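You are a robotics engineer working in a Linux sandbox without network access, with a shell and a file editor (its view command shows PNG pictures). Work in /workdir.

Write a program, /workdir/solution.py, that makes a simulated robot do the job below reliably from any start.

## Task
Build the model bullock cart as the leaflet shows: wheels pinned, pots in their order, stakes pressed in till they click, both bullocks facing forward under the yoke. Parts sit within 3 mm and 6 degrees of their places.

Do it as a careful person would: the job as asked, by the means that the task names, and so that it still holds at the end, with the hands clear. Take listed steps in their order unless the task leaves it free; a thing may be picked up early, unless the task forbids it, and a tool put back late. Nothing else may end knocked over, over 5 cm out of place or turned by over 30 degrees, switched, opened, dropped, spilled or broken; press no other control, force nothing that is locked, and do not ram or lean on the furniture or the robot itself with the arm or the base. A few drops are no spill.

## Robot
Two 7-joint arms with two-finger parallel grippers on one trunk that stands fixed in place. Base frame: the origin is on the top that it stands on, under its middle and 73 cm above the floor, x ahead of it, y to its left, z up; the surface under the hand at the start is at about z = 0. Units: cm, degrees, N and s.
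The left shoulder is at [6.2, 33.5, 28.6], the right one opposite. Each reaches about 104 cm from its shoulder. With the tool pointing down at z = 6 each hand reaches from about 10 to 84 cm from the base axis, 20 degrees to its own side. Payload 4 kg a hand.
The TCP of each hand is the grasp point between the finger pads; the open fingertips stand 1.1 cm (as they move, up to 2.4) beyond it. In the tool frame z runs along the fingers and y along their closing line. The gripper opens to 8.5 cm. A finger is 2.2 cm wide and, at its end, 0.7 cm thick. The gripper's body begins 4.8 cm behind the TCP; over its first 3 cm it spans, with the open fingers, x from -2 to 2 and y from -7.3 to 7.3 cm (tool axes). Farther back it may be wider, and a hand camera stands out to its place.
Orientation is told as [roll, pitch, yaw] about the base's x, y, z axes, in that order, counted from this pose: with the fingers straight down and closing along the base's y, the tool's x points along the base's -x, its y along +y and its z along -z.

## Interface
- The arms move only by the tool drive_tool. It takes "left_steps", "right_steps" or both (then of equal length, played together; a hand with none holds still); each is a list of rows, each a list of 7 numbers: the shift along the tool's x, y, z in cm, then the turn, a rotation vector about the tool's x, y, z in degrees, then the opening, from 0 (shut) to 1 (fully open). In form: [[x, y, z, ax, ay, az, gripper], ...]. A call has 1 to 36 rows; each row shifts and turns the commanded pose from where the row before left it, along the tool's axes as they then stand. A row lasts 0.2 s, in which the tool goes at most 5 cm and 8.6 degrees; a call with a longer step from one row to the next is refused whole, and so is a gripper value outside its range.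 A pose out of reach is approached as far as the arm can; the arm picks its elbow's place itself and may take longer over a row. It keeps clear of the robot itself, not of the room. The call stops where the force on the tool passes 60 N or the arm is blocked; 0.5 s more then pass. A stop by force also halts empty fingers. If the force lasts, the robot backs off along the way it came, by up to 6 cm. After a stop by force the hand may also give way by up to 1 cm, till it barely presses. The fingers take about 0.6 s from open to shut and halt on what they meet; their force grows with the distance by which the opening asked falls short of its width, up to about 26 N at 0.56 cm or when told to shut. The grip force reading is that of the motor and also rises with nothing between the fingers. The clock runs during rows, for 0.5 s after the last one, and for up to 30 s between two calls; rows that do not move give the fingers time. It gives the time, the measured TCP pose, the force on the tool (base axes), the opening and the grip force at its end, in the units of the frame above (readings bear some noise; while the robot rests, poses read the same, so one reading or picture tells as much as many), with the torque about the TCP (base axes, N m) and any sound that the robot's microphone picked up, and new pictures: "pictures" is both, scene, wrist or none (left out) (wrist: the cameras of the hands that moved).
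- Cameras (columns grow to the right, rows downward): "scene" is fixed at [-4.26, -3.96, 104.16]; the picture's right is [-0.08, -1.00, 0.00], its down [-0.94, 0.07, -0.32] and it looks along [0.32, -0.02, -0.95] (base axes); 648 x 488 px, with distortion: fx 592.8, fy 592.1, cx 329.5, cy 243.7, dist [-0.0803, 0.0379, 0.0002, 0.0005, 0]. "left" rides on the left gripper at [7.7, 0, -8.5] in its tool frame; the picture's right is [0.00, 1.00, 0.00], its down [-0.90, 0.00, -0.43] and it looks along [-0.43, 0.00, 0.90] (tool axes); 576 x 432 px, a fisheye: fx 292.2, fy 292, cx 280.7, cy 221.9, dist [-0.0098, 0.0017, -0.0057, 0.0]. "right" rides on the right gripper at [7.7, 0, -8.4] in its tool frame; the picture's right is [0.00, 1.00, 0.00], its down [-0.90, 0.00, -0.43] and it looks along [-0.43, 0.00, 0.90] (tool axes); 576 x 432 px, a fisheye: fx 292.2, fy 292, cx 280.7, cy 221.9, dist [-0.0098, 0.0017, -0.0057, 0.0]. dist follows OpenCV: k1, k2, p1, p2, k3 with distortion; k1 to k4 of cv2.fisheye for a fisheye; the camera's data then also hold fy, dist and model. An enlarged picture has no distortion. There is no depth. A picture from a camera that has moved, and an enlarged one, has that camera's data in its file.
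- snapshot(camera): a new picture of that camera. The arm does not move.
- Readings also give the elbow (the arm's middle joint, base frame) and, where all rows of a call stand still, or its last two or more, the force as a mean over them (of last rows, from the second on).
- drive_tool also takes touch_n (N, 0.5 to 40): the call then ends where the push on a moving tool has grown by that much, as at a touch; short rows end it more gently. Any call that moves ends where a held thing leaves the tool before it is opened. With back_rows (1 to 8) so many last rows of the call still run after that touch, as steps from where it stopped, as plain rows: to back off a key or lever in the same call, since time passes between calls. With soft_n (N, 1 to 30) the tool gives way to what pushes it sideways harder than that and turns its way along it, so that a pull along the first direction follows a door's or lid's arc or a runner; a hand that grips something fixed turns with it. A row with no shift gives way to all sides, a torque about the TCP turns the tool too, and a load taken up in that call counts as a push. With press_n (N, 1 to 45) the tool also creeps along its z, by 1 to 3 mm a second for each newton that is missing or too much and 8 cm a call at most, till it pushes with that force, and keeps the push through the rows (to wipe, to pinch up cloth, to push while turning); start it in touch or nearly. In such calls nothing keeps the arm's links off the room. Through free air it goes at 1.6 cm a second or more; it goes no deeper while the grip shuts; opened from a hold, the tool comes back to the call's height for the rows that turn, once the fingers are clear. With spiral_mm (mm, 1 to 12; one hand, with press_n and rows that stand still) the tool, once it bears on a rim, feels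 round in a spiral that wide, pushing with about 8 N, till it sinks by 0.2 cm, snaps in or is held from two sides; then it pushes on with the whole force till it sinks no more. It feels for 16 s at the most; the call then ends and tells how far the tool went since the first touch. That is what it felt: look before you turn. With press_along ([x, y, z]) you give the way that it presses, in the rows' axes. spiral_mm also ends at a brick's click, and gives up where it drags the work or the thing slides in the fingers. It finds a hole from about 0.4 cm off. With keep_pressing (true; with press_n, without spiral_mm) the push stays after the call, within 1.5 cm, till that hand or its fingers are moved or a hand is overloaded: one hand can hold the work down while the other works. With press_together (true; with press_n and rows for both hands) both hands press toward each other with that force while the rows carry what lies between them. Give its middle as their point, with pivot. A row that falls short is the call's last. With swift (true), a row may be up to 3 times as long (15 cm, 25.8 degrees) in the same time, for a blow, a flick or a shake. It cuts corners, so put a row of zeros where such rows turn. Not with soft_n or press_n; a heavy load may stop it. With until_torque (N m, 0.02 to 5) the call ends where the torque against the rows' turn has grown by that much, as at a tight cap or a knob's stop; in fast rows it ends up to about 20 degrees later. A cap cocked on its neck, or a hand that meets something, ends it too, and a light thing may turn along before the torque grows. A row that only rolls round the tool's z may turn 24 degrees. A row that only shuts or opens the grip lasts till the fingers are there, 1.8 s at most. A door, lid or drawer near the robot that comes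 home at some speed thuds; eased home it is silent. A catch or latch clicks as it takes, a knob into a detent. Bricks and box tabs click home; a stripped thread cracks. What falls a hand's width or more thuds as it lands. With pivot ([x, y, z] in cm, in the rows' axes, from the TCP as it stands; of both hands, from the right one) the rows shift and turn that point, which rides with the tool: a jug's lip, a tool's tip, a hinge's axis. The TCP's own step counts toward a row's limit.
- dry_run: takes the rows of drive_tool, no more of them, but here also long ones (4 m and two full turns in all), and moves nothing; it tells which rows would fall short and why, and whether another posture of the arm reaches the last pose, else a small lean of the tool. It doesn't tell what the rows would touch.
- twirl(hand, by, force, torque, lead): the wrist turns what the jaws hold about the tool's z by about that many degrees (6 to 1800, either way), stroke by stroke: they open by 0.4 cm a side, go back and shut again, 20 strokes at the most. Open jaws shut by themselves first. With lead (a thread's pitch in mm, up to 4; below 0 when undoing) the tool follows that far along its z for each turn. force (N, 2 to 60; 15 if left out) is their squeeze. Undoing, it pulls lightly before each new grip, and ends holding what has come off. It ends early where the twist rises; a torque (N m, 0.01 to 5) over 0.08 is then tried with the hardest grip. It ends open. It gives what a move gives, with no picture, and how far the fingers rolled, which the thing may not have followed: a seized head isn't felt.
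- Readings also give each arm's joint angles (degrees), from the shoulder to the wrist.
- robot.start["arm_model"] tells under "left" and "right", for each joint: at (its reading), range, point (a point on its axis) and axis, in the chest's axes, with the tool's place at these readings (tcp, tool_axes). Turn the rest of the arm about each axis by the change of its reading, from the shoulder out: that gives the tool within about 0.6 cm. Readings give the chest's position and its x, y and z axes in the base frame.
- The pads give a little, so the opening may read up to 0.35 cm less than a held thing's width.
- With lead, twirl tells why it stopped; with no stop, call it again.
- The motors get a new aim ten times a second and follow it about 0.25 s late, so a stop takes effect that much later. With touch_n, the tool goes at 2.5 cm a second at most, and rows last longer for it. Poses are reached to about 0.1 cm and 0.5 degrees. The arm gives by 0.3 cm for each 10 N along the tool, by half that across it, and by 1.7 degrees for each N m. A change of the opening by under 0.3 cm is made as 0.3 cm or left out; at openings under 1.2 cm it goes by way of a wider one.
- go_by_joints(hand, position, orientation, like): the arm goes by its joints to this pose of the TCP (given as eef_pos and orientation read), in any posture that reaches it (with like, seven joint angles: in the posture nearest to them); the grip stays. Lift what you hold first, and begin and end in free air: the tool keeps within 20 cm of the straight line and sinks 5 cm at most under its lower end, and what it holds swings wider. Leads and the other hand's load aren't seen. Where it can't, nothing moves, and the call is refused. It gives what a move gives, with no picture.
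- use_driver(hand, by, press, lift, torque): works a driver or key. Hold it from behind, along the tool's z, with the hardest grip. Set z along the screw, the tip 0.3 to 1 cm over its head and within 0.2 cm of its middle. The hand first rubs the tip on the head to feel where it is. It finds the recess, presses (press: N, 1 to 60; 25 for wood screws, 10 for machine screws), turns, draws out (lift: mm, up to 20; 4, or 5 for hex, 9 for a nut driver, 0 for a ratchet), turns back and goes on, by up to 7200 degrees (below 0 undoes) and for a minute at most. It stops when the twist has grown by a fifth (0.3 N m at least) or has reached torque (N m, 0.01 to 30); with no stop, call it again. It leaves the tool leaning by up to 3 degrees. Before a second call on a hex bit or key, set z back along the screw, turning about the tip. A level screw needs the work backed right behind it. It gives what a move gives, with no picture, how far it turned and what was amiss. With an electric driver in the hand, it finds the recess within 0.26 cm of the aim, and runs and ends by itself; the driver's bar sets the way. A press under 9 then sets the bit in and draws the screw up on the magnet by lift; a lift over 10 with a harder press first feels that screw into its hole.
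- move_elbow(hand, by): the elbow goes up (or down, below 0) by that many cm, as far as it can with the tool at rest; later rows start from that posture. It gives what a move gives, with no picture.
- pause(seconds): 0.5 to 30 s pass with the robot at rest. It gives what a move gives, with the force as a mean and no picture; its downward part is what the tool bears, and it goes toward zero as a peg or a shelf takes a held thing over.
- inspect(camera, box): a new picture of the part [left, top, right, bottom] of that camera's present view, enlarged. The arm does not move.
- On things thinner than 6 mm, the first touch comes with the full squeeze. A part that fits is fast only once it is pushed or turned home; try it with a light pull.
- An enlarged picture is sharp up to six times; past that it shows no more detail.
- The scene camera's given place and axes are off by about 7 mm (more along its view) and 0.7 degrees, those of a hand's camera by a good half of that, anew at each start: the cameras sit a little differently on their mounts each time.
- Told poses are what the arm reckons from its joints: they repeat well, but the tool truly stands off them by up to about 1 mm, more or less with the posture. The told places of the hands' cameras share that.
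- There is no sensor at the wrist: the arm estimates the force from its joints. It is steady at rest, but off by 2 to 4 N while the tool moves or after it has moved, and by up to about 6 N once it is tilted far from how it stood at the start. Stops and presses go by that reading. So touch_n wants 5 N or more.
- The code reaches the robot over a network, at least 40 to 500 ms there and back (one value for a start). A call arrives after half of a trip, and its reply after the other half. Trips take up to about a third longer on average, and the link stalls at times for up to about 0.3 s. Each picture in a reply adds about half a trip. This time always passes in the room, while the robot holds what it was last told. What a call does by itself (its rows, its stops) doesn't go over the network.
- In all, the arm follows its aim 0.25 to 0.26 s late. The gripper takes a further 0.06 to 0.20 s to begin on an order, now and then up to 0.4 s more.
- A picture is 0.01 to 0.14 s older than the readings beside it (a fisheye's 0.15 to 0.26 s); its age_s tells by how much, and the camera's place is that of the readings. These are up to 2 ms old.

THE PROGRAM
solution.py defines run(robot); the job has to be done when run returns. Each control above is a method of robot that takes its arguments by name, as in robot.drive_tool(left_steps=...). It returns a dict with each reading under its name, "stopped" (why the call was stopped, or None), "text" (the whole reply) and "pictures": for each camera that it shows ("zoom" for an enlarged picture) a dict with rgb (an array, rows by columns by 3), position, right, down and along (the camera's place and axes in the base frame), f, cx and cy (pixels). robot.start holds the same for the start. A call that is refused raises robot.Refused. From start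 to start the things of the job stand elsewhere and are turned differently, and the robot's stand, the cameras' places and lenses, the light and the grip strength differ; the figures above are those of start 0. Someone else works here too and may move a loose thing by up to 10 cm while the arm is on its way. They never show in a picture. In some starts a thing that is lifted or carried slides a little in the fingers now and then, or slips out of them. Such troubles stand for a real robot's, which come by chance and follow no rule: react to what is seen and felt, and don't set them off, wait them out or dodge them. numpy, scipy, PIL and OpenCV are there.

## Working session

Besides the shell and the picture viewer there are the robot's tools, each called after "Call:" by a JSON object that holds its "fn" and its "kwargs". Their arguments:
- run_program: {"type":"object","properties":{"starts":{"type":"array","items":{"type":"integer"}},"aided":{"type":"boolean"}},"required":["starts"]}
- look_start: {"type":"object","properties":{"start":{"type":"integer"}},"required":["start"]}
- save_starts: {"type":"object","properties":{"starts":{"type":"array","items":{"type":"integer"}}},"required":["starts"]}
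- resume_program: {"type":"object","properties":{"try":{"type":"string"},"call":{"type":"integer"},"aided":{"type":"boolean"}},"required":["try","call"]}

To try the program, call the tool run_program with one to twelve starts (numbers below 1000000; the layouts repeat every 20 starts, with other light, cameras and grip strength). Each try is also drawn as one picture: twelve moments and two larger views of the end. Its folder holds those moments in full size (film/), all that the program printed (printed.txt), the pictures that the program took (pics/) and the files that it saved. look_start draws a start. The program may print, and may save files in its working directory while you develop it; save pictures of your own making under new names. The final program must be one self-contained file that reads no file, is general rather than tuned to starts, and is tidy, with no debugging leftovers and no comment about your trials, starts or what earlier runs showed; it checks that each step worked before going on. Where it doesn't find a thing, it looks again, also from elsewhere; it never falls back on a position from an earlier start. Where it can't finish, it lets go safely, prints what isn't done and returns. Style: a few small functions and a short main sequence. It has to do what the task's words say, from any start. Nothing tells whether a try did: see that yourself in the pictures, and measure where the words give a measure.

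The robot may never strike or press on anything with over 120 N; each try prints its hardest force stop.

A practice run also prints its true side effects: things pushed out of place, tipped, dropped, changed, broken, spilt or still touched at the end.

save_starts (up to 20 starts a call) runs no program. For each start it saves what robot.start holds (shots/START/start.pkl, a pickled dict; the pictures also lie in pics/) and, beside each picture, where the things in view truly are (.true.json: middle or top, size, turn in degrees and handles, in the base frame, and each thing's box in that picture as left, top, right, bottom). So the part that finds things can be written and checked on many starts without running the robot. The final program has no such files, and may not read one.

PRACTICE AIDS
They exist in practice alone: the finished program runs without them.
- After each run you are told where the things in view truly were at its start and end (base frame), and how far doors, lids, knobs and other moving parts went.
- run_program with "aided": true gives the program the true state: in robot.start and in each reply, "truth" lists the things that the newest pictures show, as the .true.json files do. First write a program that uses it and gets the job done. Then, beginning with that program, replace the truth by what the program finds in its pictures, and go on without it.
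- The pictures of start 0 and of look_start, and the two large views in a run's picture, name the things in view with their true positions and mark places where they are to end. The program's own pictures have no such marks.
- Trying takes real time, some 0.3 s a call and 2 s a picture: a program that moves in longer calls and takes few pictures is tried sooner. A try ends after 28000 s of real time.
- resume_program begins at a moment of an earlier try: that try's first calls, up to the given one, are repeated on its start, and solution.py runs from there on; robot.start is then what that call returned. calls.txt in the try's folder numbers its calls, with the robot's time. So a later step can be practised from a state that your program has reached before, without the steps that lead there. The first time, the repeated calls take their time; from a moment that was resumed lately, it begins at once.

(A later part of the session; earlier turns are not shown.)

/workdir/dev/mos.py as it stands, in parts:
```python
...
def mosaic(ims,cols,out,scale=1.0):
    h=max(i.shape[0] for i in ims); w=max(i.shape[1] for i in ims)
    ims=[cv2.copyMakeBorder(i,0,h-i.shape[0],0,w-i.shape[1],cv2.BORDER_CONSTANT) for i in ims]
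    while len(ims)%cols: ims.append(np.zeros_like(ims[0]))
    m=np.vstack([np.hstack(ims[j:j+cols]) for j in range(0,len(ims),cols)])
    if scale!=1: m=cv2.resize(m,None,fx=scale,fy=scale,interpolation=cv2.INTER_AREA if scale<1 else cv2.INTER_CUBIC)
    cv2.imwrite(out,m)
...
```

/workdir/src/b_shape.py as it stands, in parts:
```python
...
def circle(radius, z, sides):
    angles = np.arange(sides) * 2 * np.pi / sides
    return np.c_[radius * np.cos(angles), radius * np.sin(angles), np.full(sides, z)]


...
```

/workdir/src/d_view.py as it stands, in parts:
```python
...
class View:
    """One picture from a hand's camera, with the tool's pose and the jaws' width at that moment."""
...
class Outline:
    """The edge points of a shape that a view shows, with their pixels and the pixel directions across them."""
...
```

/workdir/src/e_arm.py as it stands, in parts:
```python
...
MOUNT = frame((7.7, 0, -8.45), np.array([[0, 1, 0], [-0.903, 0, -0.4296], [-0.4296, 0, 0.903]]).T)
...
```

```bash
cd /workdir && ls && cat build.sh && wc -l src/* dev/* && cat src/a_head.py src/b_shape.py src/c_parts.py
```

```text
__pycache__
build.sh
dev
pics
runs
shots
solution.py
src
start0
v
#!/bin/bash
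cd /workdir; cat src/[a-z]_*.py "$@" > solution.py; python3 -m py_compile solution.py && wc -l solution.py
   60 src/a_head.py
  120 src/b_shape.py
  107 src/c_parts.py
  145 src/d_view.py
  141 src/e_arm.py
   63 dev/ba.py
   36 dev/base.py
   48 dev/dims.py
   30 dev/explore1.py
   37 dev/fit_cart.py
   47 dev/fit_fing.py
   64 dev/fit_parts.py
   28 dev/meas.py
   16 dev/mos.py
   10 dev/show.py
   24 dev/survey.py
   12 dev/t1.py
    8 dev/t2.py
  996 total
"""Builds the model bullock cart with two arms, guided by the hand cameras. Units: cm, degrees, N."""
import itertools
from dataclasses import dataclass

import cv2
import numpy as np
from scipy.ndimage import gaussian_filter1d
from scipy.spatial import ConvexHull
from scipy.spatial.transform import Rotation

X, Y, Z = np.eye(3)


class Trouble(Exception):
    """A step did not work."""


# ---------------------------------------------------------------- poses (4 x 4 matrices)

def unit(v):
    return v / np.maximum(np.linalg.norm(v, axis=-1, keepdims=True), 1e-9)


def frame(position=(0, 0, 0), axes=np.eye(3)):
    pose = np.eye(4)
    pose[:3, :3], pose[:3, 3] = axes, position
    return pose


def shift(x=0.0, y=0.0, z=0.0):
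    return frame((x, y, z))


def turn(axis, degrees):
    return frame(axes=Rotation.from_rotvec(np.radians(degrees) * np.asarray(axis)).as_matrix())


def inverse(pose):
    return frame(-pose[:3, :3].T @ pose[:3, 3], pose[:3, :3].T)


def placed(pose, points):
    return np.asarray(points) @ pose[:3, :3].T + pose[:3, 3]


def nudged(pose, step):
    """The pose shifted by step[:3] and turned about its own origin by step[3:], along the outer axes."""
    return frame(pose[:3, 3] + step[:3], Rotation.from_rotvec(step[3:], degrees=True).as_matrix() @ pose[:3, :3])


def step_between(a, b):
    """The step that nudges pose a into pose b."""
    return np.r_[b[:3, 3] - a[:3, 3], Rotation.from_matrix(b[:3, :3] @ a[:3, :3].T).as_rotvec(degrees=True)]


def angle_between(u, v):
    return np.degrees(np.arccos(np.clip(unit(u) @ unit(v), -1, 1)))


FINGERS_DOWN = turn(Y, 180)


# ---------------------------------------------------------------- shapes

PAINTS = ["plain", "red", "pink", "orange", "yellow", "green", "teal", "blue", "purple", "black", "white", "walnut"]


class Shape:
    """A rigid thing: points on its edges to match in pictures, and convex blocks that stand for its bulk."""

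    def __init__(self, edges=np.zeros((0, 14)), blocks=()):
        self.edges, self.blocks = edges, list(blocks)
        self.points, self.tangents, self.side_a, self.side_b = (edges[:, i:i + 3] for i in (0, 3, 6, 9))
        self.paints, self.weights = edges[:, 12].astype(int), edges[:, 13]

    def __add__(self, other):
        return Shape(np.vstack([self.edges, other.edges]), self.blocks + other.blocks)

    def at(self, pose):
        directions = (self.edges[:, 3:12].reshape(-1, 3) @ pose[:3, :3].T).reshape(-1, 9)
        edges = np.hstack([placed(pose, self.points), directions, self.edges[:, 12:]])
        return Shape(edges, [block.at(pose) for block in self.blocks])

    def bulk(self):
        return Shape(blocks=self.blocks)

    def corners(self):
        return np.vstack([block.corners for block in self.blocks])


class Block:
    """A convex solid."""

    def __init__(self, corners, planes=None):
        self.corners = np.asarray(corners, float)
        self.planes = np.unique(ConvexHull(self.corners).equations.round(4), axis=0) if planes is None else planes
        self.middle = (self.corners.min(0) + self.corners.max(0)) / 2
        self.radius = np.linalg.norm(self.corners - self.middle, axis=1).max()

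    def at(self, pose):
        return Block(placed(pose, self.corners), self.planes @ inverse(pose))

    def distance(self, points):
        """About how far the points lie outside; below zero inside."""
        return (points @ self.planes[:, :3].T + self.planes[:, 3]).max(1)

    def hides(self, points, eye):
        at_points = points @ self.planes[:, :3].T + self.planes[:, 3] + 0.02
        at_eye = self.planes[:, :3] @ eye + self.planes[:, 3] + 0.02
        crossing = at_points / np.where(np.abs(at_points - at_eye) < 1e-9, 1e-9, at_points - at_eye)
        enters = np.where(at_points > at_eye, crossing, 0).max(1)
        leaves = np.where(at_points <= at_eye, crossing, 1).min(1)
        return np.maximum(enters, 0) < np.minimum(leaves, 1)


def together(shapes):
    return sum(shapes, Shape())


def mesh_edges(vertices, faces, paint, weight, spacing):
    """Points along every edge that two faces share, with the normals of both."""
    sides = {}
    for face in faces:
        ring = vertices[list(face)]
        normal = unit(np.cross(ring, np.roll(ring, -1, 0)).sum(0))
        for pair in zip(face, face[1:] + face[:1]):
            sides.setdefault(tuple(sorted(pair)), []).append(normal)
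    rows = []
    for (i, j), normals in sides.items():
        along = vertices[j] - vertices[i]
        length = np.linalg.norm(along)
        if len(normals) == 2 and length > 1e-6:
            count = int(length / spacing + 0.713) or 1
            share = weight * min(length / count / spacing, 1.0)
            for k in range(count):
                point = vertices[i] + along * (k + 0.5) / count
                rows.append(np.r_[point, along / length, normals[0], normals[1], PAINTS.index(paint), share])
    return np.array(rows)


def bands(rings, size):
    """Faces between successive rings of vertices."""
    return [(r * size + i, r * size + (i + 1) % size, (r + 1) * size + (i + 1) % size, (r + 1) * size + i)
            for r in range(rings - 1) for i in range(size)]


def circle(radius, z, sides):
    angles = np.arange(sides) * 2 * np.pi / sides
    return np.c_[radius * np.cos(angles), radius * np.sin(angles), np.full(sides, z)]


def lathe(profile, paint, cores=(), weight=1.0, sides=24, spacing=0.2):
    """A body of revolution about z. The (radius, z) profile has the material on its left;
    each core (first, last) names a stretch of it that is convex."""
    vertices = np.vstack([circle(r, z, sides) for r, z in profile])
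    blocks = [Block(np.vstack([circle(r, z, 12) for r, z in profile[a:b + 1]])) for a, b in cores]
    return Shape(mesh_edges(vertices, bands(len(profile), sides), paint, weight, spacing), blocks)


def prism(outline, low, high, paint, cores=None, weight=1.0, spacing=0.3):
    """An anticlockwise (x, y) outline drawn out along z; each core lists corners that span a convex piece."""
    n = len(outline)
    vertices = np.array([(x, y, z) for z in (low, high) for x, y in outline], float)
    faces = bands(2, n) + [tuple(range(n - 1, -1, -1)), tuple(range(n, 2 * n))]
    blocks = [Block(vertices[[i + k for i in core for k in (0, n)]]) for core in cores or [range(n)]]
    return Shape(mesh_edges(vertices, faces, paint, weight, spacing), blocks)


def box(xs, ys, zs, paint="plain", **style):
    return prism([(xs[0], ys[0]), (xs[1], ys[0]), (xs[1], ys[1]), (xs[0], ys[1])], *zs, paint, **style)


def hole(x, y, z, radius, paint="plain", **style):
    """The mouth of a hole in a face that looks up."""
    return lathe([(radius + 0.1, z), (radius, z), (radius, z - 0.01)], paint, **style).at(shift(x, y))


def peg(x, y, low, high, radius, paint="yellow", **style):
    profile = [(radius, low), (radius, high - 0.3), (radius / 2, high), (0, high)]
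    return lathe(profile, paint, [(0, 3)], sides=16, **style).at(shift(x, y))


# ---------------------------------------------------------------- the model's parts
# The cart's frame lies on the table under the middle of the deck: x forward, y to its left.
# Each part's frame is set so that the part goes home along its own -z.

DECK_Z, AXLE_Z, BOARD_Z, POLE_Z = 8.4, 6.2, 1.4, 8.0
WELL_XS, STAKE_XS, STAKE_Y, PIN_Y, WHEEL_Y = (-4.6, 0, 4.6), (-6, 0, 6), 3.2, 7.65, 5.7
BULLOCK_X, BULLOCK_Y, YOKE_X = 14.1, 3.8, 18.3
SIDES = (-1, 1)


def cart_shape():
    axle = [(0, -8.7), (0.4, -8.7), (0.6, -8.4), (0.6, 8.4), (0.4, 8.7), (0, 8.7)]
    pieces = [box((-7.95, 24.95), (-7.45, 7.45), (0, BOARD_Z - 0.05), "walnut", weight=0.3, spacing=0.6),
              box((-7.5, 7.5), (-4, 4), (7.0, DECK_Z)),
              box((-0.9, 0.9), (-4.5, 4.5), (5.3, 7.0)).bulk(),
              box((-1.0, 1.0), (-2.5, 2.5), (BOARD_Z, 5.3)).bulk(),
              lathe(axle, "plain", [(0, 5)], weight=0.5, spacing=0.3).at(shift(z=AXLE_Z) @ turn(X, 90)),
              box((7.5, 17.5), (-0.48, 0.48), (7.1, POLE_Z - 0.02), "green"),
              box((17.5, 19.08), (-0.98, 0.98), (7.1, POLE_Z - 0.02), "green"),
              peg(YOKE_X, 0, POLE_Z, 9.6, 0.3)]
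    pieces += [hole(x, 0, DECK_Z, 1.33) for x in WELL_XS]
    for side in SIDES:
        pieces += [hole(x, side * STAKE_Y, DECK_Z, 0.32, sides=16, weight=2) for x in STAKE_XS]
        pieces += [hole(0, side * PIN_Y, AXLE_Z + 0.575, 0.24, sides=16, weight=2)]
        pieces += [peg(BULLOCK_X + x, side * BULLOCK_Y, BOARD_Z, 2.5, 0.275, weight=2) for x in (-1.2, 1.2)]
    return together(pieces)


def wheel_shape():
    rim = [(3.59, -0.53), (4.39, -0.53), (4.49, -0.42), (4.49, 0.42), (4.39, 0.53), (3.59, 0.53), (3.59, -0.53)]
    hub = [(0.65, -1.09), (1.1, -1.09), (1.1, 1.09), (0.65, 1.09), (0.65, -1.09)]
    felloe = box((3.65, 4.35), (-1.1, 1.1), (-0.52, 0.52)).bulk()
    return together([lathe(rim, "red", sides=48, spacing=0.3), lathe(hub, "yellow", [(1, 2)])]
                    + [felloe.at(turn(Z, angle)) for angle in range(0, 360, 30)])


def pin_shape():
    profile = [(0, -1.6), (0.1, -1.6), (0.2, -1.33), (0.2, 0), (0.52, 0), (0.595, 0.08), (0.595, 1.05), (0.47, 1.2),
               (0, 1.2)]
    return lathe(profile, "yellow", [(0, 3), (4, 8)], spacing=0.12)


def pot_shape(paint):
    profile = [(0, 0), (1.11, 0), (1.24, 0.19), (1.24, 1.05), (1.69, 1.99), (1.76, 2.29), (1.7, 2.67), (0.93, 3.8),
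               (0.92, 4.25), (1.25, 4.62), (1.25, 4.98), (0, 4.98)]
    return lathe(profile, paint, [(0, 3), (3, 7), (7, 8), (8, 11)], sides=32)


def stake_shape():
    profile = [(0, -0.7), (0.17, -0.7), (0.31, -0.46), (0.31, 0), (0.595, 0), (0.595, 0.55), (0.52, 0.78),
               (0.595, 1.05), (0.595, 2.35), (0.52, 2.6), (0.595, 2.75), (0.595, 3.3), (0.275, 3.3), (0.275, 4.32),
               (0.14, 4.6), (0, 4.6)]
    return lathe(profile, "yellow", [(0, 3), (4, 11), (12, 15)], spacing=0.12)


def bar_shape(length, holes, paint):
    mouths = together(hole(x, 0, 0.5, 0.38, weight=2) for x in holes)
    bar = box((-length / 2, length / 2), (-0.7, 0.7), (-0.5, 0.5), paint)
    return (bar + mouths + mouths.at(turn(X, 180))).at(shift(z=0.5))


def bullock_shape():
    side = [(2.33, 0.5), (3.37, 0.5), (3.46, 2.85), (4.58, 3.44), (5.57, 4.85), (7.04, 4.52), (7.87, 5.0), (7.79, 5.62),
            (6.44, 7.25), (5.82, 7.28), (5.38, 6.22), (3.18, 6.2), (2.76, 7.15), (1.95, 7.28), (1.34, 6.26),
            (-1.97, 6.08), (-3.11, 6.19), (-3.88, 5.52), (-3.7, 3.0), (-3.38, 0.5), (-2.33, 0.5), (-2.15, 2.52),
            (-1.66, 3.0), (1.58, 2.95), (2.24, 2.48)]
    cores = [(0, 1, 2, 23, 24), (18, 19, 20, 21, 22), (2, 3, 4, 10, 11, 14, 15, 16, 17, 18, 22, 23),
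             (4, 5, 6, 7, 8, 9, 10), (11, 12, 13, 14)]
    horn = lathe([(0.2, 7.2), (0.09, 9.05)], "blue", [(0, 1)], sides=8).bulk()
    return together([prism(side, -0.96, 0.96, "white", cores, weight=0.6).at(turn(X, 90)),
                     box((-2.0, 0.77), (-1.02, 1.02), (3.6, 6.34), "pink", weight=1.5),
                     box((-4, 4), (-1.13, 1.13), (0, 0.5), "green"),
                     horn.at(shift(6.05, 0.7)), horn.at(shift(6.05, -0.7))])


def fingertip_z(width):
    """How far the fingertips stand beyond the TCP; they swing out as they shut."""
    return 1.15 + np.sqrt(5.7 ** 2 - (width / 2 - 0.55) ** 2) - np.sqrt(5.7 ** 2 - 3.7 ** 2)


def finger_shape():
    """One finger, from the middle of its pad's tip."""
    corner = [(0.62 + 0.48 * np.cos(a), 0.48 * np.sin(a) - 0.48) for a in np.radians([0, 22.5, 45, 67.5, 90])]
    pad = prism([(-1.1, -3.75), (1.1, -3.75), *corner, *[(-x, z) for x, z in corner[::-1]]], -0.66, 0, "black",
                spacing=0.2)
    back = prism([(-3.2, 0.66), (-0.65, 0.66), (-0.65, 1.15), (-1.14, 1.345), (-3.2, 1.345)], -0.7, 0.7, "black",
                 spacing=0.2)
    return pad.at(turn(X, 90)) + back.at(turn(Y, -90))


FINGER = finger_shape()
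PALM = together([box((-2, 2), (-2.2, 2.2), (-7.5, -4.8)), box((-3.8, 3.8), (-4.2, 4.2), (-19, -7.5)),
                 box((-5.9, -3.6), (-1.5, 1.5), (-13, -8.0))]).bulk()
CAMERA_BOX = box((3.8, 9.6), (-1.6, 1.6), (-13.5, -8.0)).bulk()


def gripper_shape(width):
    """The gripper at this opening, in the tool's frame, without its camera."""
    y, z = width / 2, fingertip_z(width)
    knuckle = Block([(x, *p) for x in (-1.5, 1.5) for p in ((y + 0.15, z - 3.2), (y + 1.45, z - 3.2), (0.5, -8), (2, -8))])
    elbow = 7.0 + 0.05 * y
    link = Block([(x, *p) for x in (-1.4, 1.4)
                  for p in ((y + 1, z - 3.7), (y + 3.1, z - 4.6), (elbow, z - 9.8), (3, -9))])
    finger = FINGER.at(shift(0, y, z)) + Shape(blocks=[knuckle, link])
    return finger + finger.at(turn(Z, 180)) + PALM
```

```bash
cd /workdir && cat src/d_view.py src/e_arm.py dev/survey.py dev/mos.py
```

```text
# ---------------------------------------------------------------- pictures

class View:
    """One picture from a hand's camera, with the tool's pose and the jaws' width at that moment."""

    def __init__(self, picture, tool, mount, width=0.0, tint=np.ones(3)):
        self.picture, self.tool, self.width, self.tint = picture, tool, width, tint
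        self.pose = tool @ mount
        self.rgb = np.asarray(picture["rgb"], np.float32)
        self.focal = np.array([picture["f"], picture.get("fy", picture["f"])])
        self.centre = np.array([picture["cx"], picture["cy"]])
        self.bend = np.asarray(picture["dist"], float) if picture.get("model") == "fisheye" else None
        self.size = np.array(self.rgb.shape[1::-1])

    def pixels(self, points):
        """Where points given in the camera's own frame appear."""
        if self.bend is None:
            return points[..., :2] / np.maximum(points[..., 2:], 1e-3) * self.focal + self.centre
        off_axis = np.maximum(np.hypot(points[..., 0], points[..., 1]), 1e-9)
        angle = np.minimum(np.arctan2(off_axis, points[..., 2]), 1.5)
        bent = angle * np.polyval([*self.bend[::-1], 1], angle ** 2)
        return points[..., :2] * (bent / off_axis)[..., None] * self.focal + self.centre

    def project(self, points):
        return self.pixels(placed(inverse(self.pose), points))

    def rays(self, pixels):
        flat = (np.asarray(pixels, float).reshape(-1, 2) - self.centre) / self.focal
        if self.bend is not None:
            flat = cv2.fisheye.undistortPoints(flat[:, None], np.eye(3), self.bend)[:, 0]
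        return unit(np.c_[flat, np.ones(len(flat))]) @ self.pose[:3, :3].T

    def on_level(self, pixels, z):
        """The points at height z that the pixels show."""
        rays, eye = self.rays(pixels), self.pose[:3, 3]
        return eye + rays * (z - eye[2]) / np.minimum(rays[:, 2:], -1e-3)

    def shows(self, pixels, margin=3):
        inside = ((pixels > margin) & (pixels < self.size - 1 - margin)).all(-1)
        return inside if self.bend is None else inside & (np.linalg.norm(pixels - self.centre, axis=-1) < 305)


def sample(image, pixels):
    """The image between its pixels; pixels has the shape (rows, columns, 2)."""
    return cv2.remap(image, pixels.astype(np.float32), None, cv2.INTER_LINEAR, borderMode=cv2.BORDER_REPLICATE)


def hidden(points, eye, blocks):
    result = np.zeros(len(points), bool)
    sight = unit(points - eye)
    for block in blocks:
        offset = block.middle - eye
        near = np.flatnonzero(~result & (offset @ offset - (sight @ offset) ** 2 < block.radius ** 2))
        if len(near):
            result[near] = block.hides(points[near], eye)
    return result


class Outline:
    """The edge points of a shape that a view shows, with their pixels and the pixel directions across them."""

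    def __init__(self, view, shape, pose, hiders=()):
        to_camera = inverse(view.pose) @ pose
        eye = inverse(to_camera)[:3, 3]
        sight = unit(eye - shape.points)
        facing_a, facing_b = (shape.side_a * sight).sum(1), (shape.side_b * sight).sum(1)
        rim = facing_a * facing_b < 0
        crease = (np.minimum(facing_a, facing_b) > 0.15) & ((shape.side_a * shape.side_b).sum(1) < 0.6)
        keep = np.flatnonzero((rim | crease) & (np.abs((shape.tangents * sight).sum(1)) < 0.93))
        keep = keep[view.shows(view.pixels(placed(to_camera, shape.points[keep])))]
        outward = unit(shape.side_a[keep] + shape.side_b[keep])
        lifted = shape.points[keep] + 0.04 * outward
        free = ~hidden(lifted, eye, shape.blocks) & ~hidden(placed(pose, lifted), view.pose[:3, 3], hiders)
        keep, lifted = keep[free], lifted[free]
        self.view, self.points, self.rim = view, shape.points[keep], rim[keep]
        self.paints, self.weights = shape.paints[keep], shape.weights[keep]
        local = placed(to_camera, self.points)
        self.pixels = view.pixels(local)
        self.along = unit(view.pixels(local + 0.02 * shape.tangents[keep] @ to_camera[:3, :3].T) - self.pixels)
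        self.across = self.along[:, ::-1] * [1, -1]
        inward = ((view.pixels(placed(to_camera, lifted)) - self.pixels) * self.across).sum(1) < 0
        self.across[inward] *= -1
        self.scale = view.focal[0] / np.linalg.norm(local, axis=1)

    def find_edges(self, reach):
        """For each point, the four clearest picture edges within reach (cm): their offsets (pixels) and clarity."""
        span = int(np.clip(reach * np.median(self.scale), 3, 40)) + 3
        offsets = np.arange(-span, span + 0.1, 0.5)
        line = self.pixels[:, None] + offsets[:, None] * self.across[:, None]
        colours = sum(sample(self.view.rgb, line + k * self.along[:, None]) for k in (-1.2, 0, 1.2)) / 3
        slope = np.linalg.norm(gaussian_filter1d(colours, 1.6, axis=1, order=1), axis=2) * 2
        before, here, after = slope[:, :-2], slope[:, 1:-1], slope[:, 2:]
        peaks = np.where((here >= before) & (here > after), here, 0)
        best = np.argsort(-peaks, axis=1)[:, :4]
        before, here, after, peaks = (np.take_along_axis(a, best, 1) for a in (before, here, after, peaks))
        self.found = offsets[1:-1][best] + 0.25 * (before - after) / np.minimum(before - 2 * here + after, -1e-6)
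        self.clarity = peaks ** 2 / (peaks ** 2 + 6.0 ** 2 + (0.4 * peaks[:, :1]) ** 2)

    def offsets(self, to_camera):
        """How far the points move across their edges when the shape stands at to_camera instead."""
        return ((self.view.pixels(placed(to_camera, self.points)) - self.pixels) * self.across).sum(1)

    def pull(self, offsets, slack):
        """The gap to the likeliest picture edge for each point, and how far it can be trusted."""
        gaps = self.found - offsets[:, None]
        width = np.hypot(slack * self.scale, 0.6)[:, None]
        likely = self.clarity * np.exp(-0.5 * (gaps / width) ** 2)
        best = likely.argmax(1)[:, None]
        return np.take_along_axis(gaps, best, 1)[:, 0], np.take_along_axis(likely, best, 1)[:, 0]


def align(sights, relate, leeway, reach=0.25):
    """Finds the numbers x, each within about its leeway of zero, that lay shapes onto their pictures' edges.

    sights lists (view, shape, hiders); relate(x) gives for each the poses (of the camera, of the shape).
    Returns x, the share of edge points that agree, and the covariance of x."""
    leeway = np.asarray(leeway, float)
    x, agreement, information = np.zeros(len(leeway)), 0.0, np.diag(leeway ** -2)
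    probes = np.vstack([np.zeros(len(x)), 1e-3 * np.eye(len(x))])
    for slack in (reach, reach / 2, min(reach / 4, 0.06), 0.025):
        outlines, used = [], []
        for k, ((view, shape, hiders), (camera, pose)) in enumerate(zip(sights, relate(x))):
            outline = Outline(view, shape, view.pose @ inverse(camera) @ pose, hiders)
            if len(outline.points) > 3:
                outline.find_edges(2 * slack)
                outlines.append(outline)
                used.append(k)
        if not outlines:
            return x, 0.0, np.linalg.inv(information)
        moves = np.array([np.concatenate([o.offsets(inverse(pairs[k][0]) @ pairs[k][1]) for o, k in zip(outlines, used)])
                          for pairs in map(relate, x + probes)])
        slopes, start = (moves[1:] - moves[0]).T / 1e-3, x
        weights = np.concatenate([o.weights for o in outlines])
        noise = np.concatenate([np.hypot(0.04 * o.scale, 0.8) for o in outlines])
        ends = np.cumsum([len(o.points) for o in outlines])[:-1]
        for width in slack * np.array([1, 1, 0.8, 0.8, 0.6, 0.6]):
            pulls = [o.pull(part, width) for o, part in zip(outlines, np.split(slopes @ (x - start), ends))]
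            gaps, trust = (np.concatenate(column) for column in zip(*pulls))
            weighted = slopes.T * (weights * trust / noise ** 2)
            information = weighted @ slopes + np.diag(leeway ** -2)
            x = x + np.linalg.solve(information, weighted @ gaps - x / leeway ** 2)
        agreement = weights @ np.minimum(trust / 0.4, 1) / weights.sum()
    return x, agreement, np.linalg.inv(information)


# ---------------------------------------------------------------- the arms

MOUNT = frame((7.7, 0, -8.45), np.array([[0, 1, 0], [-0.903, 0, -0.4296], [-0.4296, 0, 0.903]]).T)
FULL_WIDTH, TRAVEL_Z = 8.5, 22.0


class Arm:
    """The chain of one arm's joints, to tell what it can reach and in what posture."""

    def __init__(self, start, side):
        model = start["arm_model"][side]
        self.chest = frame(start["chest position"], np.array(start["chest axes"]).T)
        self.at, self.points, self.axes = np.array(model["at"]), np.array(model["point"]), unit(np.array(model["axis"]))
        self.tool = frame(model["tcp"], Rotation.from_matrix(np.array(model["tool_axes"]).T).as_matrix())
        self.low, self.high = np.array(model["range"]).T + np.array([[7, 7, 7, 18, 7, 7, 7], [-7, -7, -7, -4, -7, -7, -7]])
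        self.shoulder = placed(self.chest, self.points[1])
        self.wrist_length = np.linalg.norm(self.points[5] - model["tcp"])

    def forward(self, angles):
        """The tool's pose, and how it moves for a degree of each joint."""
        pose, points, axes = self.chest, [], []
        turns = Rotation.from_rotvec(self.axes * (angles - self.at)[:, None], degrees=True).as_matrix()
        for point, axis, turned in zip(self.points, self.axes, turns):
            points.append(placed(pose, point))
            axes.append(pose[:3, :3] @ axis)
            pose = pose @ frame(point - turned @ point, turned)
        pose = pose @ self.tool
        return pose, np.vstack([np.radians(np.cross(axes, pose[:3, 3] - points)).T, np.transpose(axes)])

    def posture(self, goal):
        """Joint angles with the elbow up that reach the goal, or None."""
        reach = goal[:3, 3] - self.wrist_length * goal[:3, 2] - self.shoulder
        if not 25.5 < np.linalg.norm(reach) < 72.5:
            return None
        heading = np.degrees(np.arctan2(reach[1], reach[0])) * np.sign(self.axes[0, 2])
        angles = np.array([heading, 20.0, 0, 110, 0, 50, 0])
        for count in range(60):
            pose, jacobian = self.forward(angles)
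            error = step_between(pose, goal)
            if count > 8 and np.abs(error).max() < 0.1:
                return angles
            free = np.ones(7)
            for _ in range(2):
                solver = np.linalg.pinv(jacobian * free, 1e-3)
                settle = np.array([0, 0, -0.5 * angles[2], 0, 0, 0, 0]) * free * (count < 30)
                change = solver @ error + settle - solver @ (jacobian @ settle)
                free = 1.0 - (((angles <= self.low) & (change < 0)) | ((angles >= self.high) & (change > 0)))
            angles = angles + change * min(1, 25 / max(np.abs(change).max(), 1e-9))
            if count < 12:
                angles[6] = (angles[6] + 180) % 360 - 180
            angles = np.clip(angles, self.low, self.high) if count >= 12 else angles
            if count == 8 and ((angles < self.low) | (angles > self.high)).any():
                angles[6] = np.clip(angles[6], self.low[6], self.high[6])
        return None


class Hand:
    """One arm with its gripper and camera. Both hands share the latest readings."""

    def __init__(self, robot, side, readings):
        self.robot, self.side, self.readings = robot, side, readings
        self.arm = Arm(robot.start, side)
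        self.mount, self.tint, self.level = MOUNT, np.ones(3), 0.0
        self.opening, self.heard = FULL_WIDTH, ""

    @property
    def pose(self):
        axes = Rotation.from_euler("xyz", self.readings[self.side + "_orientation"], degrees=True).as_matrix()
        return frame(self.readings[self.side + "_eef_pos"], axes) @ FINGERS_DOWN

    @property
    def width(self):
        return self.readings[self.side + "_width"]

    @property
    def angles(self):
        return np.array(self.readings[self.side + "_joint angles"])

    def order(self, control, **arguments):
        reply = getattr(self.robot, control)(**arguments)
        self.readings.update(reply)
        self.heard += " ".join(line for line in reply["text"].splitlines() if line.startswith("heard"))
        return reply["stopped"]

    def follow(self, poses, **options):
        """Drives through the poses, one a row. Returns why it was stopped, or None."""
        for first in range(0, len(poses), 36):
            rows, last = [], self.pose
            for pose in poses[first:first + 36]:
                step = step_between(np.eye(4), inverse(last) @ pose)
                rows.append([*map(float, step), float(np.clip(self.opening / FULL_WIDTH, 0, 1))])
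                last = pose
            stopped = self.order("drive_tool", **{self.side + "_steps": rows}, **options)
            if stopped:
                return stopped
        return None

    def move(self, *goals, stride=3.0, **options):
        """Drives in straight lines through the goals, by stride cm a row at most."""
        poses, last = [], self.pose
        for goal in goals:
            step = step_between(last, goal)
            count = int(max(np.linalg.norm(step[:3]) / stride, np.linalg.norm(step[3:]) / 7.5)) + 1
            poses += [nudged(last, step * (k + 1) / count) for k in range(count)]
            last = goal
        return self.follow(poses + [last], **options)

    def open_to(self, width):
        self.opening = width
        self.follow([self.pose])

    def rise(self, z=TRAVEL_Z):
        if self.pose[2, 3] < z - 0.5:
            self.move(shift(z=z - self.pose[2, 3]) @ self.pose)

    def fly(self, goal):
        """Takes the empty hand through free air to the goal, elbow up."""
        high = shift(z=max(TRAVEL_Z - goal[2, 3], 0)) @ goal
        posture = self.arm.posture(high)
        if posture is None:
            raise Trouble(f"the {self.side} hand cannot reach {goal[:3, 3].round(1)}")
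        self.rise()
        orientation = Rotation.from_matrix((high @ FINGERS_DOWN)[:3, :3]).as_euler("xyz", degrees=True)
        self.order("go_by_joints", hand=self.side, position=high[:3, 3].tolist(), orientation=orientation.tolist(),
                   like=posture.tolist())
        self.move(goal)

    def look(self, points=None):
        """A picture from the hand's camera: all that it sees, or enlarged around the points."""
        if points is None:
            picture = self.robot.snapshot(camera=self.side)["pictures"][self.side]
        else:
            whole = View(self.robot.start["pictures"][self.side], self.pose, self.mount)
            pixels = whole.project(points)
            half = np.clip(np.ptp(pixels, axis=0).max() / 2, 48, 200)
            middle = np.clip((pixels.min(0) + pixels.max(0)) / 2, half, whole.size - half)
            box_ = np.r_[middle - half, middle + half].astype(int).tolist()
            picture = self.robot.inspect(camera=self.side, box=box_)["pictures"]["zoom"]
        return View(picture, self.pose, self.mount, self.width, self.tint)

import pickle
def down(x,y,z,yaw=0,pitch=0): return shift(x,y,z)@turn(Z,yaw)@turn(Y,pitch)@FINGERS_DOWN
def run(robot):
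    readings=dict(robot.start); H={s:Hand(robot,s,readings) for s in('left','right')}; log={}
    def keep(tag,h,v): log[tag]=dict(side=h.side,pic=v.picture,tool=v.tool,width=v.width); print(tag,v.tool[:3,3],h.angles)
    L,R=H['left'],H['right']
    cart=[t for t in robot.start['truth'] if t['name']=='cart body'][0]
    C=shift(*cart['centre'][:2],0)@turn(Z,cart['yaw'])@shift(-8.5)
    L.fly(down(38,18,35,0,14)); keep('overL',L,L.look())
    R.fly(down(38,-34,35,0,14)); keep('overR',R,R.look())
    log['truth']=robot.snapshot(camera='scene')['truth']+robot.start['truth']
    d=C[:3,3]; m=placed(C,[8.5,0,0])
    L.fly(down(d[0]+5,d[1],20,0)); keep('calL0',L,L.look())
    keep('padL',L,L.look(placed(L.pose,[[0,-5,-1],[0,5,1]])))
    L.fly(down(d[0],d[1]+5,20,90)); keep('calL1',L,L.look())
    L.fly(down(d[0]-5,d[1],20,180)); keep('calL2',L,L.look())
    L.fly(down(35,30,30,0))
    R.fly(down(d[0]+5,d[1],20,0)); keep('calR0',R,R.look())
    keep('padR',R,R.look(placed(R.pose,[[0,-5,-1],[0,5,1]])))
    R.fly(down(d[0],d[1]+5,20,90)); keep('calR1',R,R.look())
    R.fly(down(d[0]-5,d[1],20,180)); keep('calR2',R,R.look())
    R.fly(down(m[0]+8,m[1]-8,28,0,-15)); keep('leaf',R,R.look())
    pickle.dump(log,open('log.pkl','wb'))
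import sys,cv2,numpy as np
def mosaic(ims,cols,out,scale=1.0):
    h=max(i.shape[0] for i in ims); w=max(i.shape[1] for i in ims)
    ims=[cv2.copyMakeBorder(i,0,h-i.shape[0],0,w-i.shape[1],cv2.BORDER_CONSTANT) for i in ims]
    while len(ims)%cols: ims.append(np.zeros_like(ims[0]))
    m=np.vstack([np.hstack(ims[j:j+cols]) for j in range(0,len(ims),cols)])
    if scale!=1: m=cv2.resize(m,None,fx=scale,fy=scale,interpolation=cv2.INTER_AREA if scale<1 else cv2.INTER_CUBIC)
    cv2.imwrite(out,m)
if __name__=='__main__':
    out,cols,scale=sys.argv[1],int(sys.argv[2]),float(sys.argv[3])
    ims=[]
    for f in sys.argv[4:]:
        r=f.endswith(':r')
        i=cv2.imread(f[:-2] if r else f)
        ims.append(cv2.rotate(i,cv2.ROTATE_180) if r else i)
    mosaic(ims,cols,out,scale)
```

Call:
{"fn": "run_program", "kwargs": {"starts": [0,2], "aided": true}}

```text
start 0: the program ran to its end; ended at 102 s after 38 calls; force stops 0; side effects: none; picture: runs/007_start0/film.png
truly, at the start (base frame, cm): cart body middle [30.3, -5.1, 4.8], turned -90.0 degrees; cart wheel middle [21.7, 20.5, 5.1], turned -5.0 degrees; brass linchpin middle [27.0, 25.5, 2.2], turned -5.0 degrees; side rail middle [26.8, -42.2, 1.1], turned 0.0 degrees; toy bullock middle [25.4, -33.4, 5.1], turned 0.0 degrees; cart wheel middle [35.7, 19.2, 5.1], turned -5.0 degrees; brass linchpin middle [31.4, 25.1, 2.2], turned -5.0 degrees; side rail middle [26.8, -38.0, 1.1], turned 0.0 degrees; toy bullock middle [25.4, -28.2, 5.1], turned 0.0 degrees; orange pot middle [42.3, -29.0, 3.1], turned 0.0 degrees; purple pot middle [42.3, -41.4, 3.1], turned 0.0 degrees; teal pot middle [42.3, -35.2, 3.1], turned 0.0 degrees; red yoke middle [37.4, -32.7, 1.1], turned 0.0 degrees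; yellow stake middle [18.9, 33.0, 3.5], turned -5.0 degrees; yellow stake middle [23.3, 32.6, 3.5], turned -5.0 degrees; yellow stake middle [27.6, 32.2, 3.5], turned -5.0 degrees
truly, at the end (base frame, cm): cart body middle [30.3, -5.1, 4.8], turned -90.0 degrees; cart wheel middle [21.7, 20.5, 5.1], turned -5.0 degrees; brass linchpin middle [27.0, 25.5, 2.2], turned -5.0 degrees; side rail middle [26.8, -42.2, 1.1], turned 0.0 degrees; toy bullock middle [25.4, -33.4, 5.1], turned 0.0 degrees; cart wheel middle [35.7, 19.2, 5.1], turned -5.0 degrees; brass linchpin middle [31.4, 25.1, 2.2], turned -5.0 degrees; side rail middle [26.8, -38.0, 1.1], turned 0.0 degrees; toy bullock middle [25.4, -28.2, 5.1], turned 0.0 degrees; orange pot middle [42.3, -29.0, 3.1], turned 0.0 degrees; purple pot middle [42.3, -41.4, 3.1], turned 0.0 degrees; teal pot middle [42.3, -35.2, 3.1], turned 0.0 degrees; red yoke middle [37.4, -32.7, 1.1], turned 0.0 degrees; yellow stake middle [18.9, 33.0, 3.5], turned -5.0 degrees; yellow stake middle [23.3, 32.6, 3.5], turned -5.0 degrees; yellow stake middle [27.6, 32.2, 3.5], turned -5.0 degrees
overL [38.02 18.   34.93] [ 14.6  15.7  -8.2  82.2  -3.2  95.3 157.3]
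overR [ 38.   -33.93  34.89] [  32.8   13.5   44.7   88.4   -6.9   95.9 -167.5]
calL0 [35.32  3.4  20.04] [ 39.   21.3  -8.3 101.4   3.7  57.3 131.1]
padL [35.32  3.4  20.04] [ 39.   21.3  -8.3 101.4   3.7  57.3 131.1]
calL1 [30.33  8.39 20.06] [ 45.9  12.7   1.4 113.6  -1.   53.7  46. ]
calL2 [25.3   3.43 19.97] [ 58.   13.5   1.7 112.7  -0.5  53.7 -56.2]
calR0 [35.28  3.41 19.99] [ 46.2  27.4  -7.2  91.5   3.6  61.2 126.1]
padR [35.28  3.41 19.99] [ 46.2  27.4  -7.2  91.5   3.6  61.2 126.1]
calR1 [30.27  8.41 19.95] [  66.    28.6   10.    89.4   -5.4   62.5 -144.9]
calR2 [25.32  3.32 20.01] [ 61.2  20.5  -0.8 102.3   0.3  57.2 -62. ]
leaf [ 38.28 -13.12  28.06] [ 30.5   3.6  -9.2 110.2  12.4  54.8 134.5]

start 2: the program ran to its end; ended at 102 s after 38 calls; force stops 0; side effects: none; picture: runs/007_start2/film.png
truly, at the start (base frame, cm): cart body middle [35.8, -4.5, 4.8], turned 93.0 degrees; cart wheel middle [22.6, 21.0, 5.1], turned 0.0 degrees; brass linchpin middle [27.4, 26.5, 2.2], turned 0.0 degrees; side rail middle [26.0, -41.8, 1.1], turned 0.0 degrees; toy bullock middle [24.5, -33.0, 5.1], turned 0.0 degrees; cart wheel middle [36.6, 21.1, 5.1], turned 0.0 degrees; brass linchpin middle [31.8, 26.5, 2.2], turned 0.0 degrees; side rail middle [26.0, -37.6, 1.1], turned 0.0 degrees; toy bullock middle [24.5, -27.8, 5.1], turned 0.0 degrees; orange pot middle [41.5, -28.6, 3.1], turned 0.0 degrees; purple pot middle [41.5, -41.0, 3.1], turned 0.0 degrees; teal pot middle [41.5, -34.8, 3.1], turned 0.0 degrees; red yoke middle [36.6, -32.3, 1.1], turned 0.0 degrees; yellow stake middle [18.6, 33.2, 3.5], turned 0.0 degrees; yellow stake middle [23.0, 33.2, 3.5], turned 0.0 degrees; yellow stake middle [27.4, 33.2, 3.5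], turned 0.0 degrees
truly, at the end (base frame, cm): cart body middle [35.8, -4.5, 4.8], turned 93.0 degrees; cart wheel middle [22.6, 21.0, 5.1], turned 0.0 degrees; brass linchpin middle [27.4, 26.5, 2.2], turned 0.0 degrees; side rail middle [26.0, -41.8, 1.1], turned 0.0 degrees; toy bullock middle [24.5, -33.0, 5.1], turned 0.0 degrees; cart wheel middle [36.6, 21.1, 5.1], turned 0.0 degrees; brass linchpin middle [31.8, 26.5, 2.2], turned 0.0 degrees; side rail middle [26.0, -37.6, 1.1], turned 0.0 degrees; toy bullock middle [24.5, -27.8, 5.1], turned 0.0 degrees; orange pot middle [41.5, -28.6, 3.1], turned 0.0 degrees; purple pot middle [41.5, -41.0, 3.1], turned 0.0 degrees; teal pot middle [41.5, -34.8, 3.1], turned 0.0 degrees; red yoke middle [36.6, -32.3, 1.1], turned 0.0 degrees; yellow stake middle [18.6, 33.2, 3.5], turned 0.0 degrees; yellow stake middle [23.0, 33.2, 3.5], turned 0.0 degrees; yellow stake middle [27.4, 33.2, 3.5], turned 0.0 degrees
overL [37.99 17.99 34.98] [ 15.5  15.6  -7.2  82.1  -3.2  95.4 157.5]
overR [ 38.04 -34.07  34.98] [  31.9   13.5   43.8   88.1   -6.7   96.1 -167.6]
calL0 [ 41.24 -12.94  20.03] [ 49.2  41.7  -6.4  65.4   4.4  73.1 124.8]
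padL [ 41.24 -12.94  20.03] [ 49.2  41.7  -6.4  65.4   4.4  73.1 124.8]
calL1 [36.16 -7.99 20.04] [52.9 32.2 -0.8 82.7  0.2 65.1 36.2]
calL2 [ 31.25 -13.01  20.06] [ 62.5  34.1   2.1  79.1  -1.   66.8 -60.4]
calR0 [ 41.29 -12.95  19.96] [ 23.6  20.2  -7.8 103.2   3.3  56.8 147.3]
padR [ 41.29 -12.95  19.96] [ 23.6  20.2  -7.8 103.2   3.3  56.8 147.3]
calR1 [36.25 -8.02 20.04] [  44.3   18.1    6.7  105.9   -2.9   56.2 -126.4]
calR2 [ 31.22 -13.02  19.96] [ 37.7   9.9  -0.7 117.5   0.4  52.6 -39. ]
leaf [ 43.75 -12.56  28.  ] [ 29.7   9.8  -5.4 103.1  11.4  55.1 139.7]
```

```bash
cd /workdir && cat > dev/lib.py <<'E'
import sys,glob,pickle,time,json
sys.path.insert(0,'/workdir'); sys.path.insert(0,'/workdir/dev')
src=''.join(open(f).read() for f in sorted(glob.glob('/workdir/src/[a-z]_*.py')))
exec(compile(src,'src','exec'))
from mos import mosaic
np.set_printoptions(precision=2,suppress=True,linewidth=170)
def bgr(v): return cv2.cvtColor(np.clip(v.rgb,0,255).astype(np.uint8),cv2.COLOR_RGB2BGR)
def rot(i): return cv2.rotate(i,cv2.ROTATE_180)
def survey_log(n):
    f=sorted(glob.glob(f'/workdir/runs/00[789]_start{n}/log.pkl'))[-1]
    return pickle.load(open(f,'rb'))
def view_of(e,mount=MOUNT): return View(e['pic'],e['tool'],mount,e['width'])
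def draw(v,shape,pose,im=None,k=2,col=(0,255,0),hiders=()):
    if im is None: im=cv2.resize(bgr(v),None,fx=k,fy=k,interpolation=cv2.INTER_CUBIC)
    o=Outline(v,shape,pose,hiders)
    for p in o.pixels: cv2.circle(im,tuple(np.round(((p+0.5)*k-0.5)*8).astype(int)),6,col,-1,cv2.LINE_AA,3)
    return im
E
python3 - <<'E'
exec(open('/workdir/dev/lib.py').read())
for n in (0,2):
    L=survey_log(n)
    ims=[rot(bgr(view_of(L[t]))) for t in ('overL','overR','calL0','calL1','calL2','leaf')]
    mosaic(ims,3,f'/workdir/v/s{n}.png')
E
```

```text
(no output)
```

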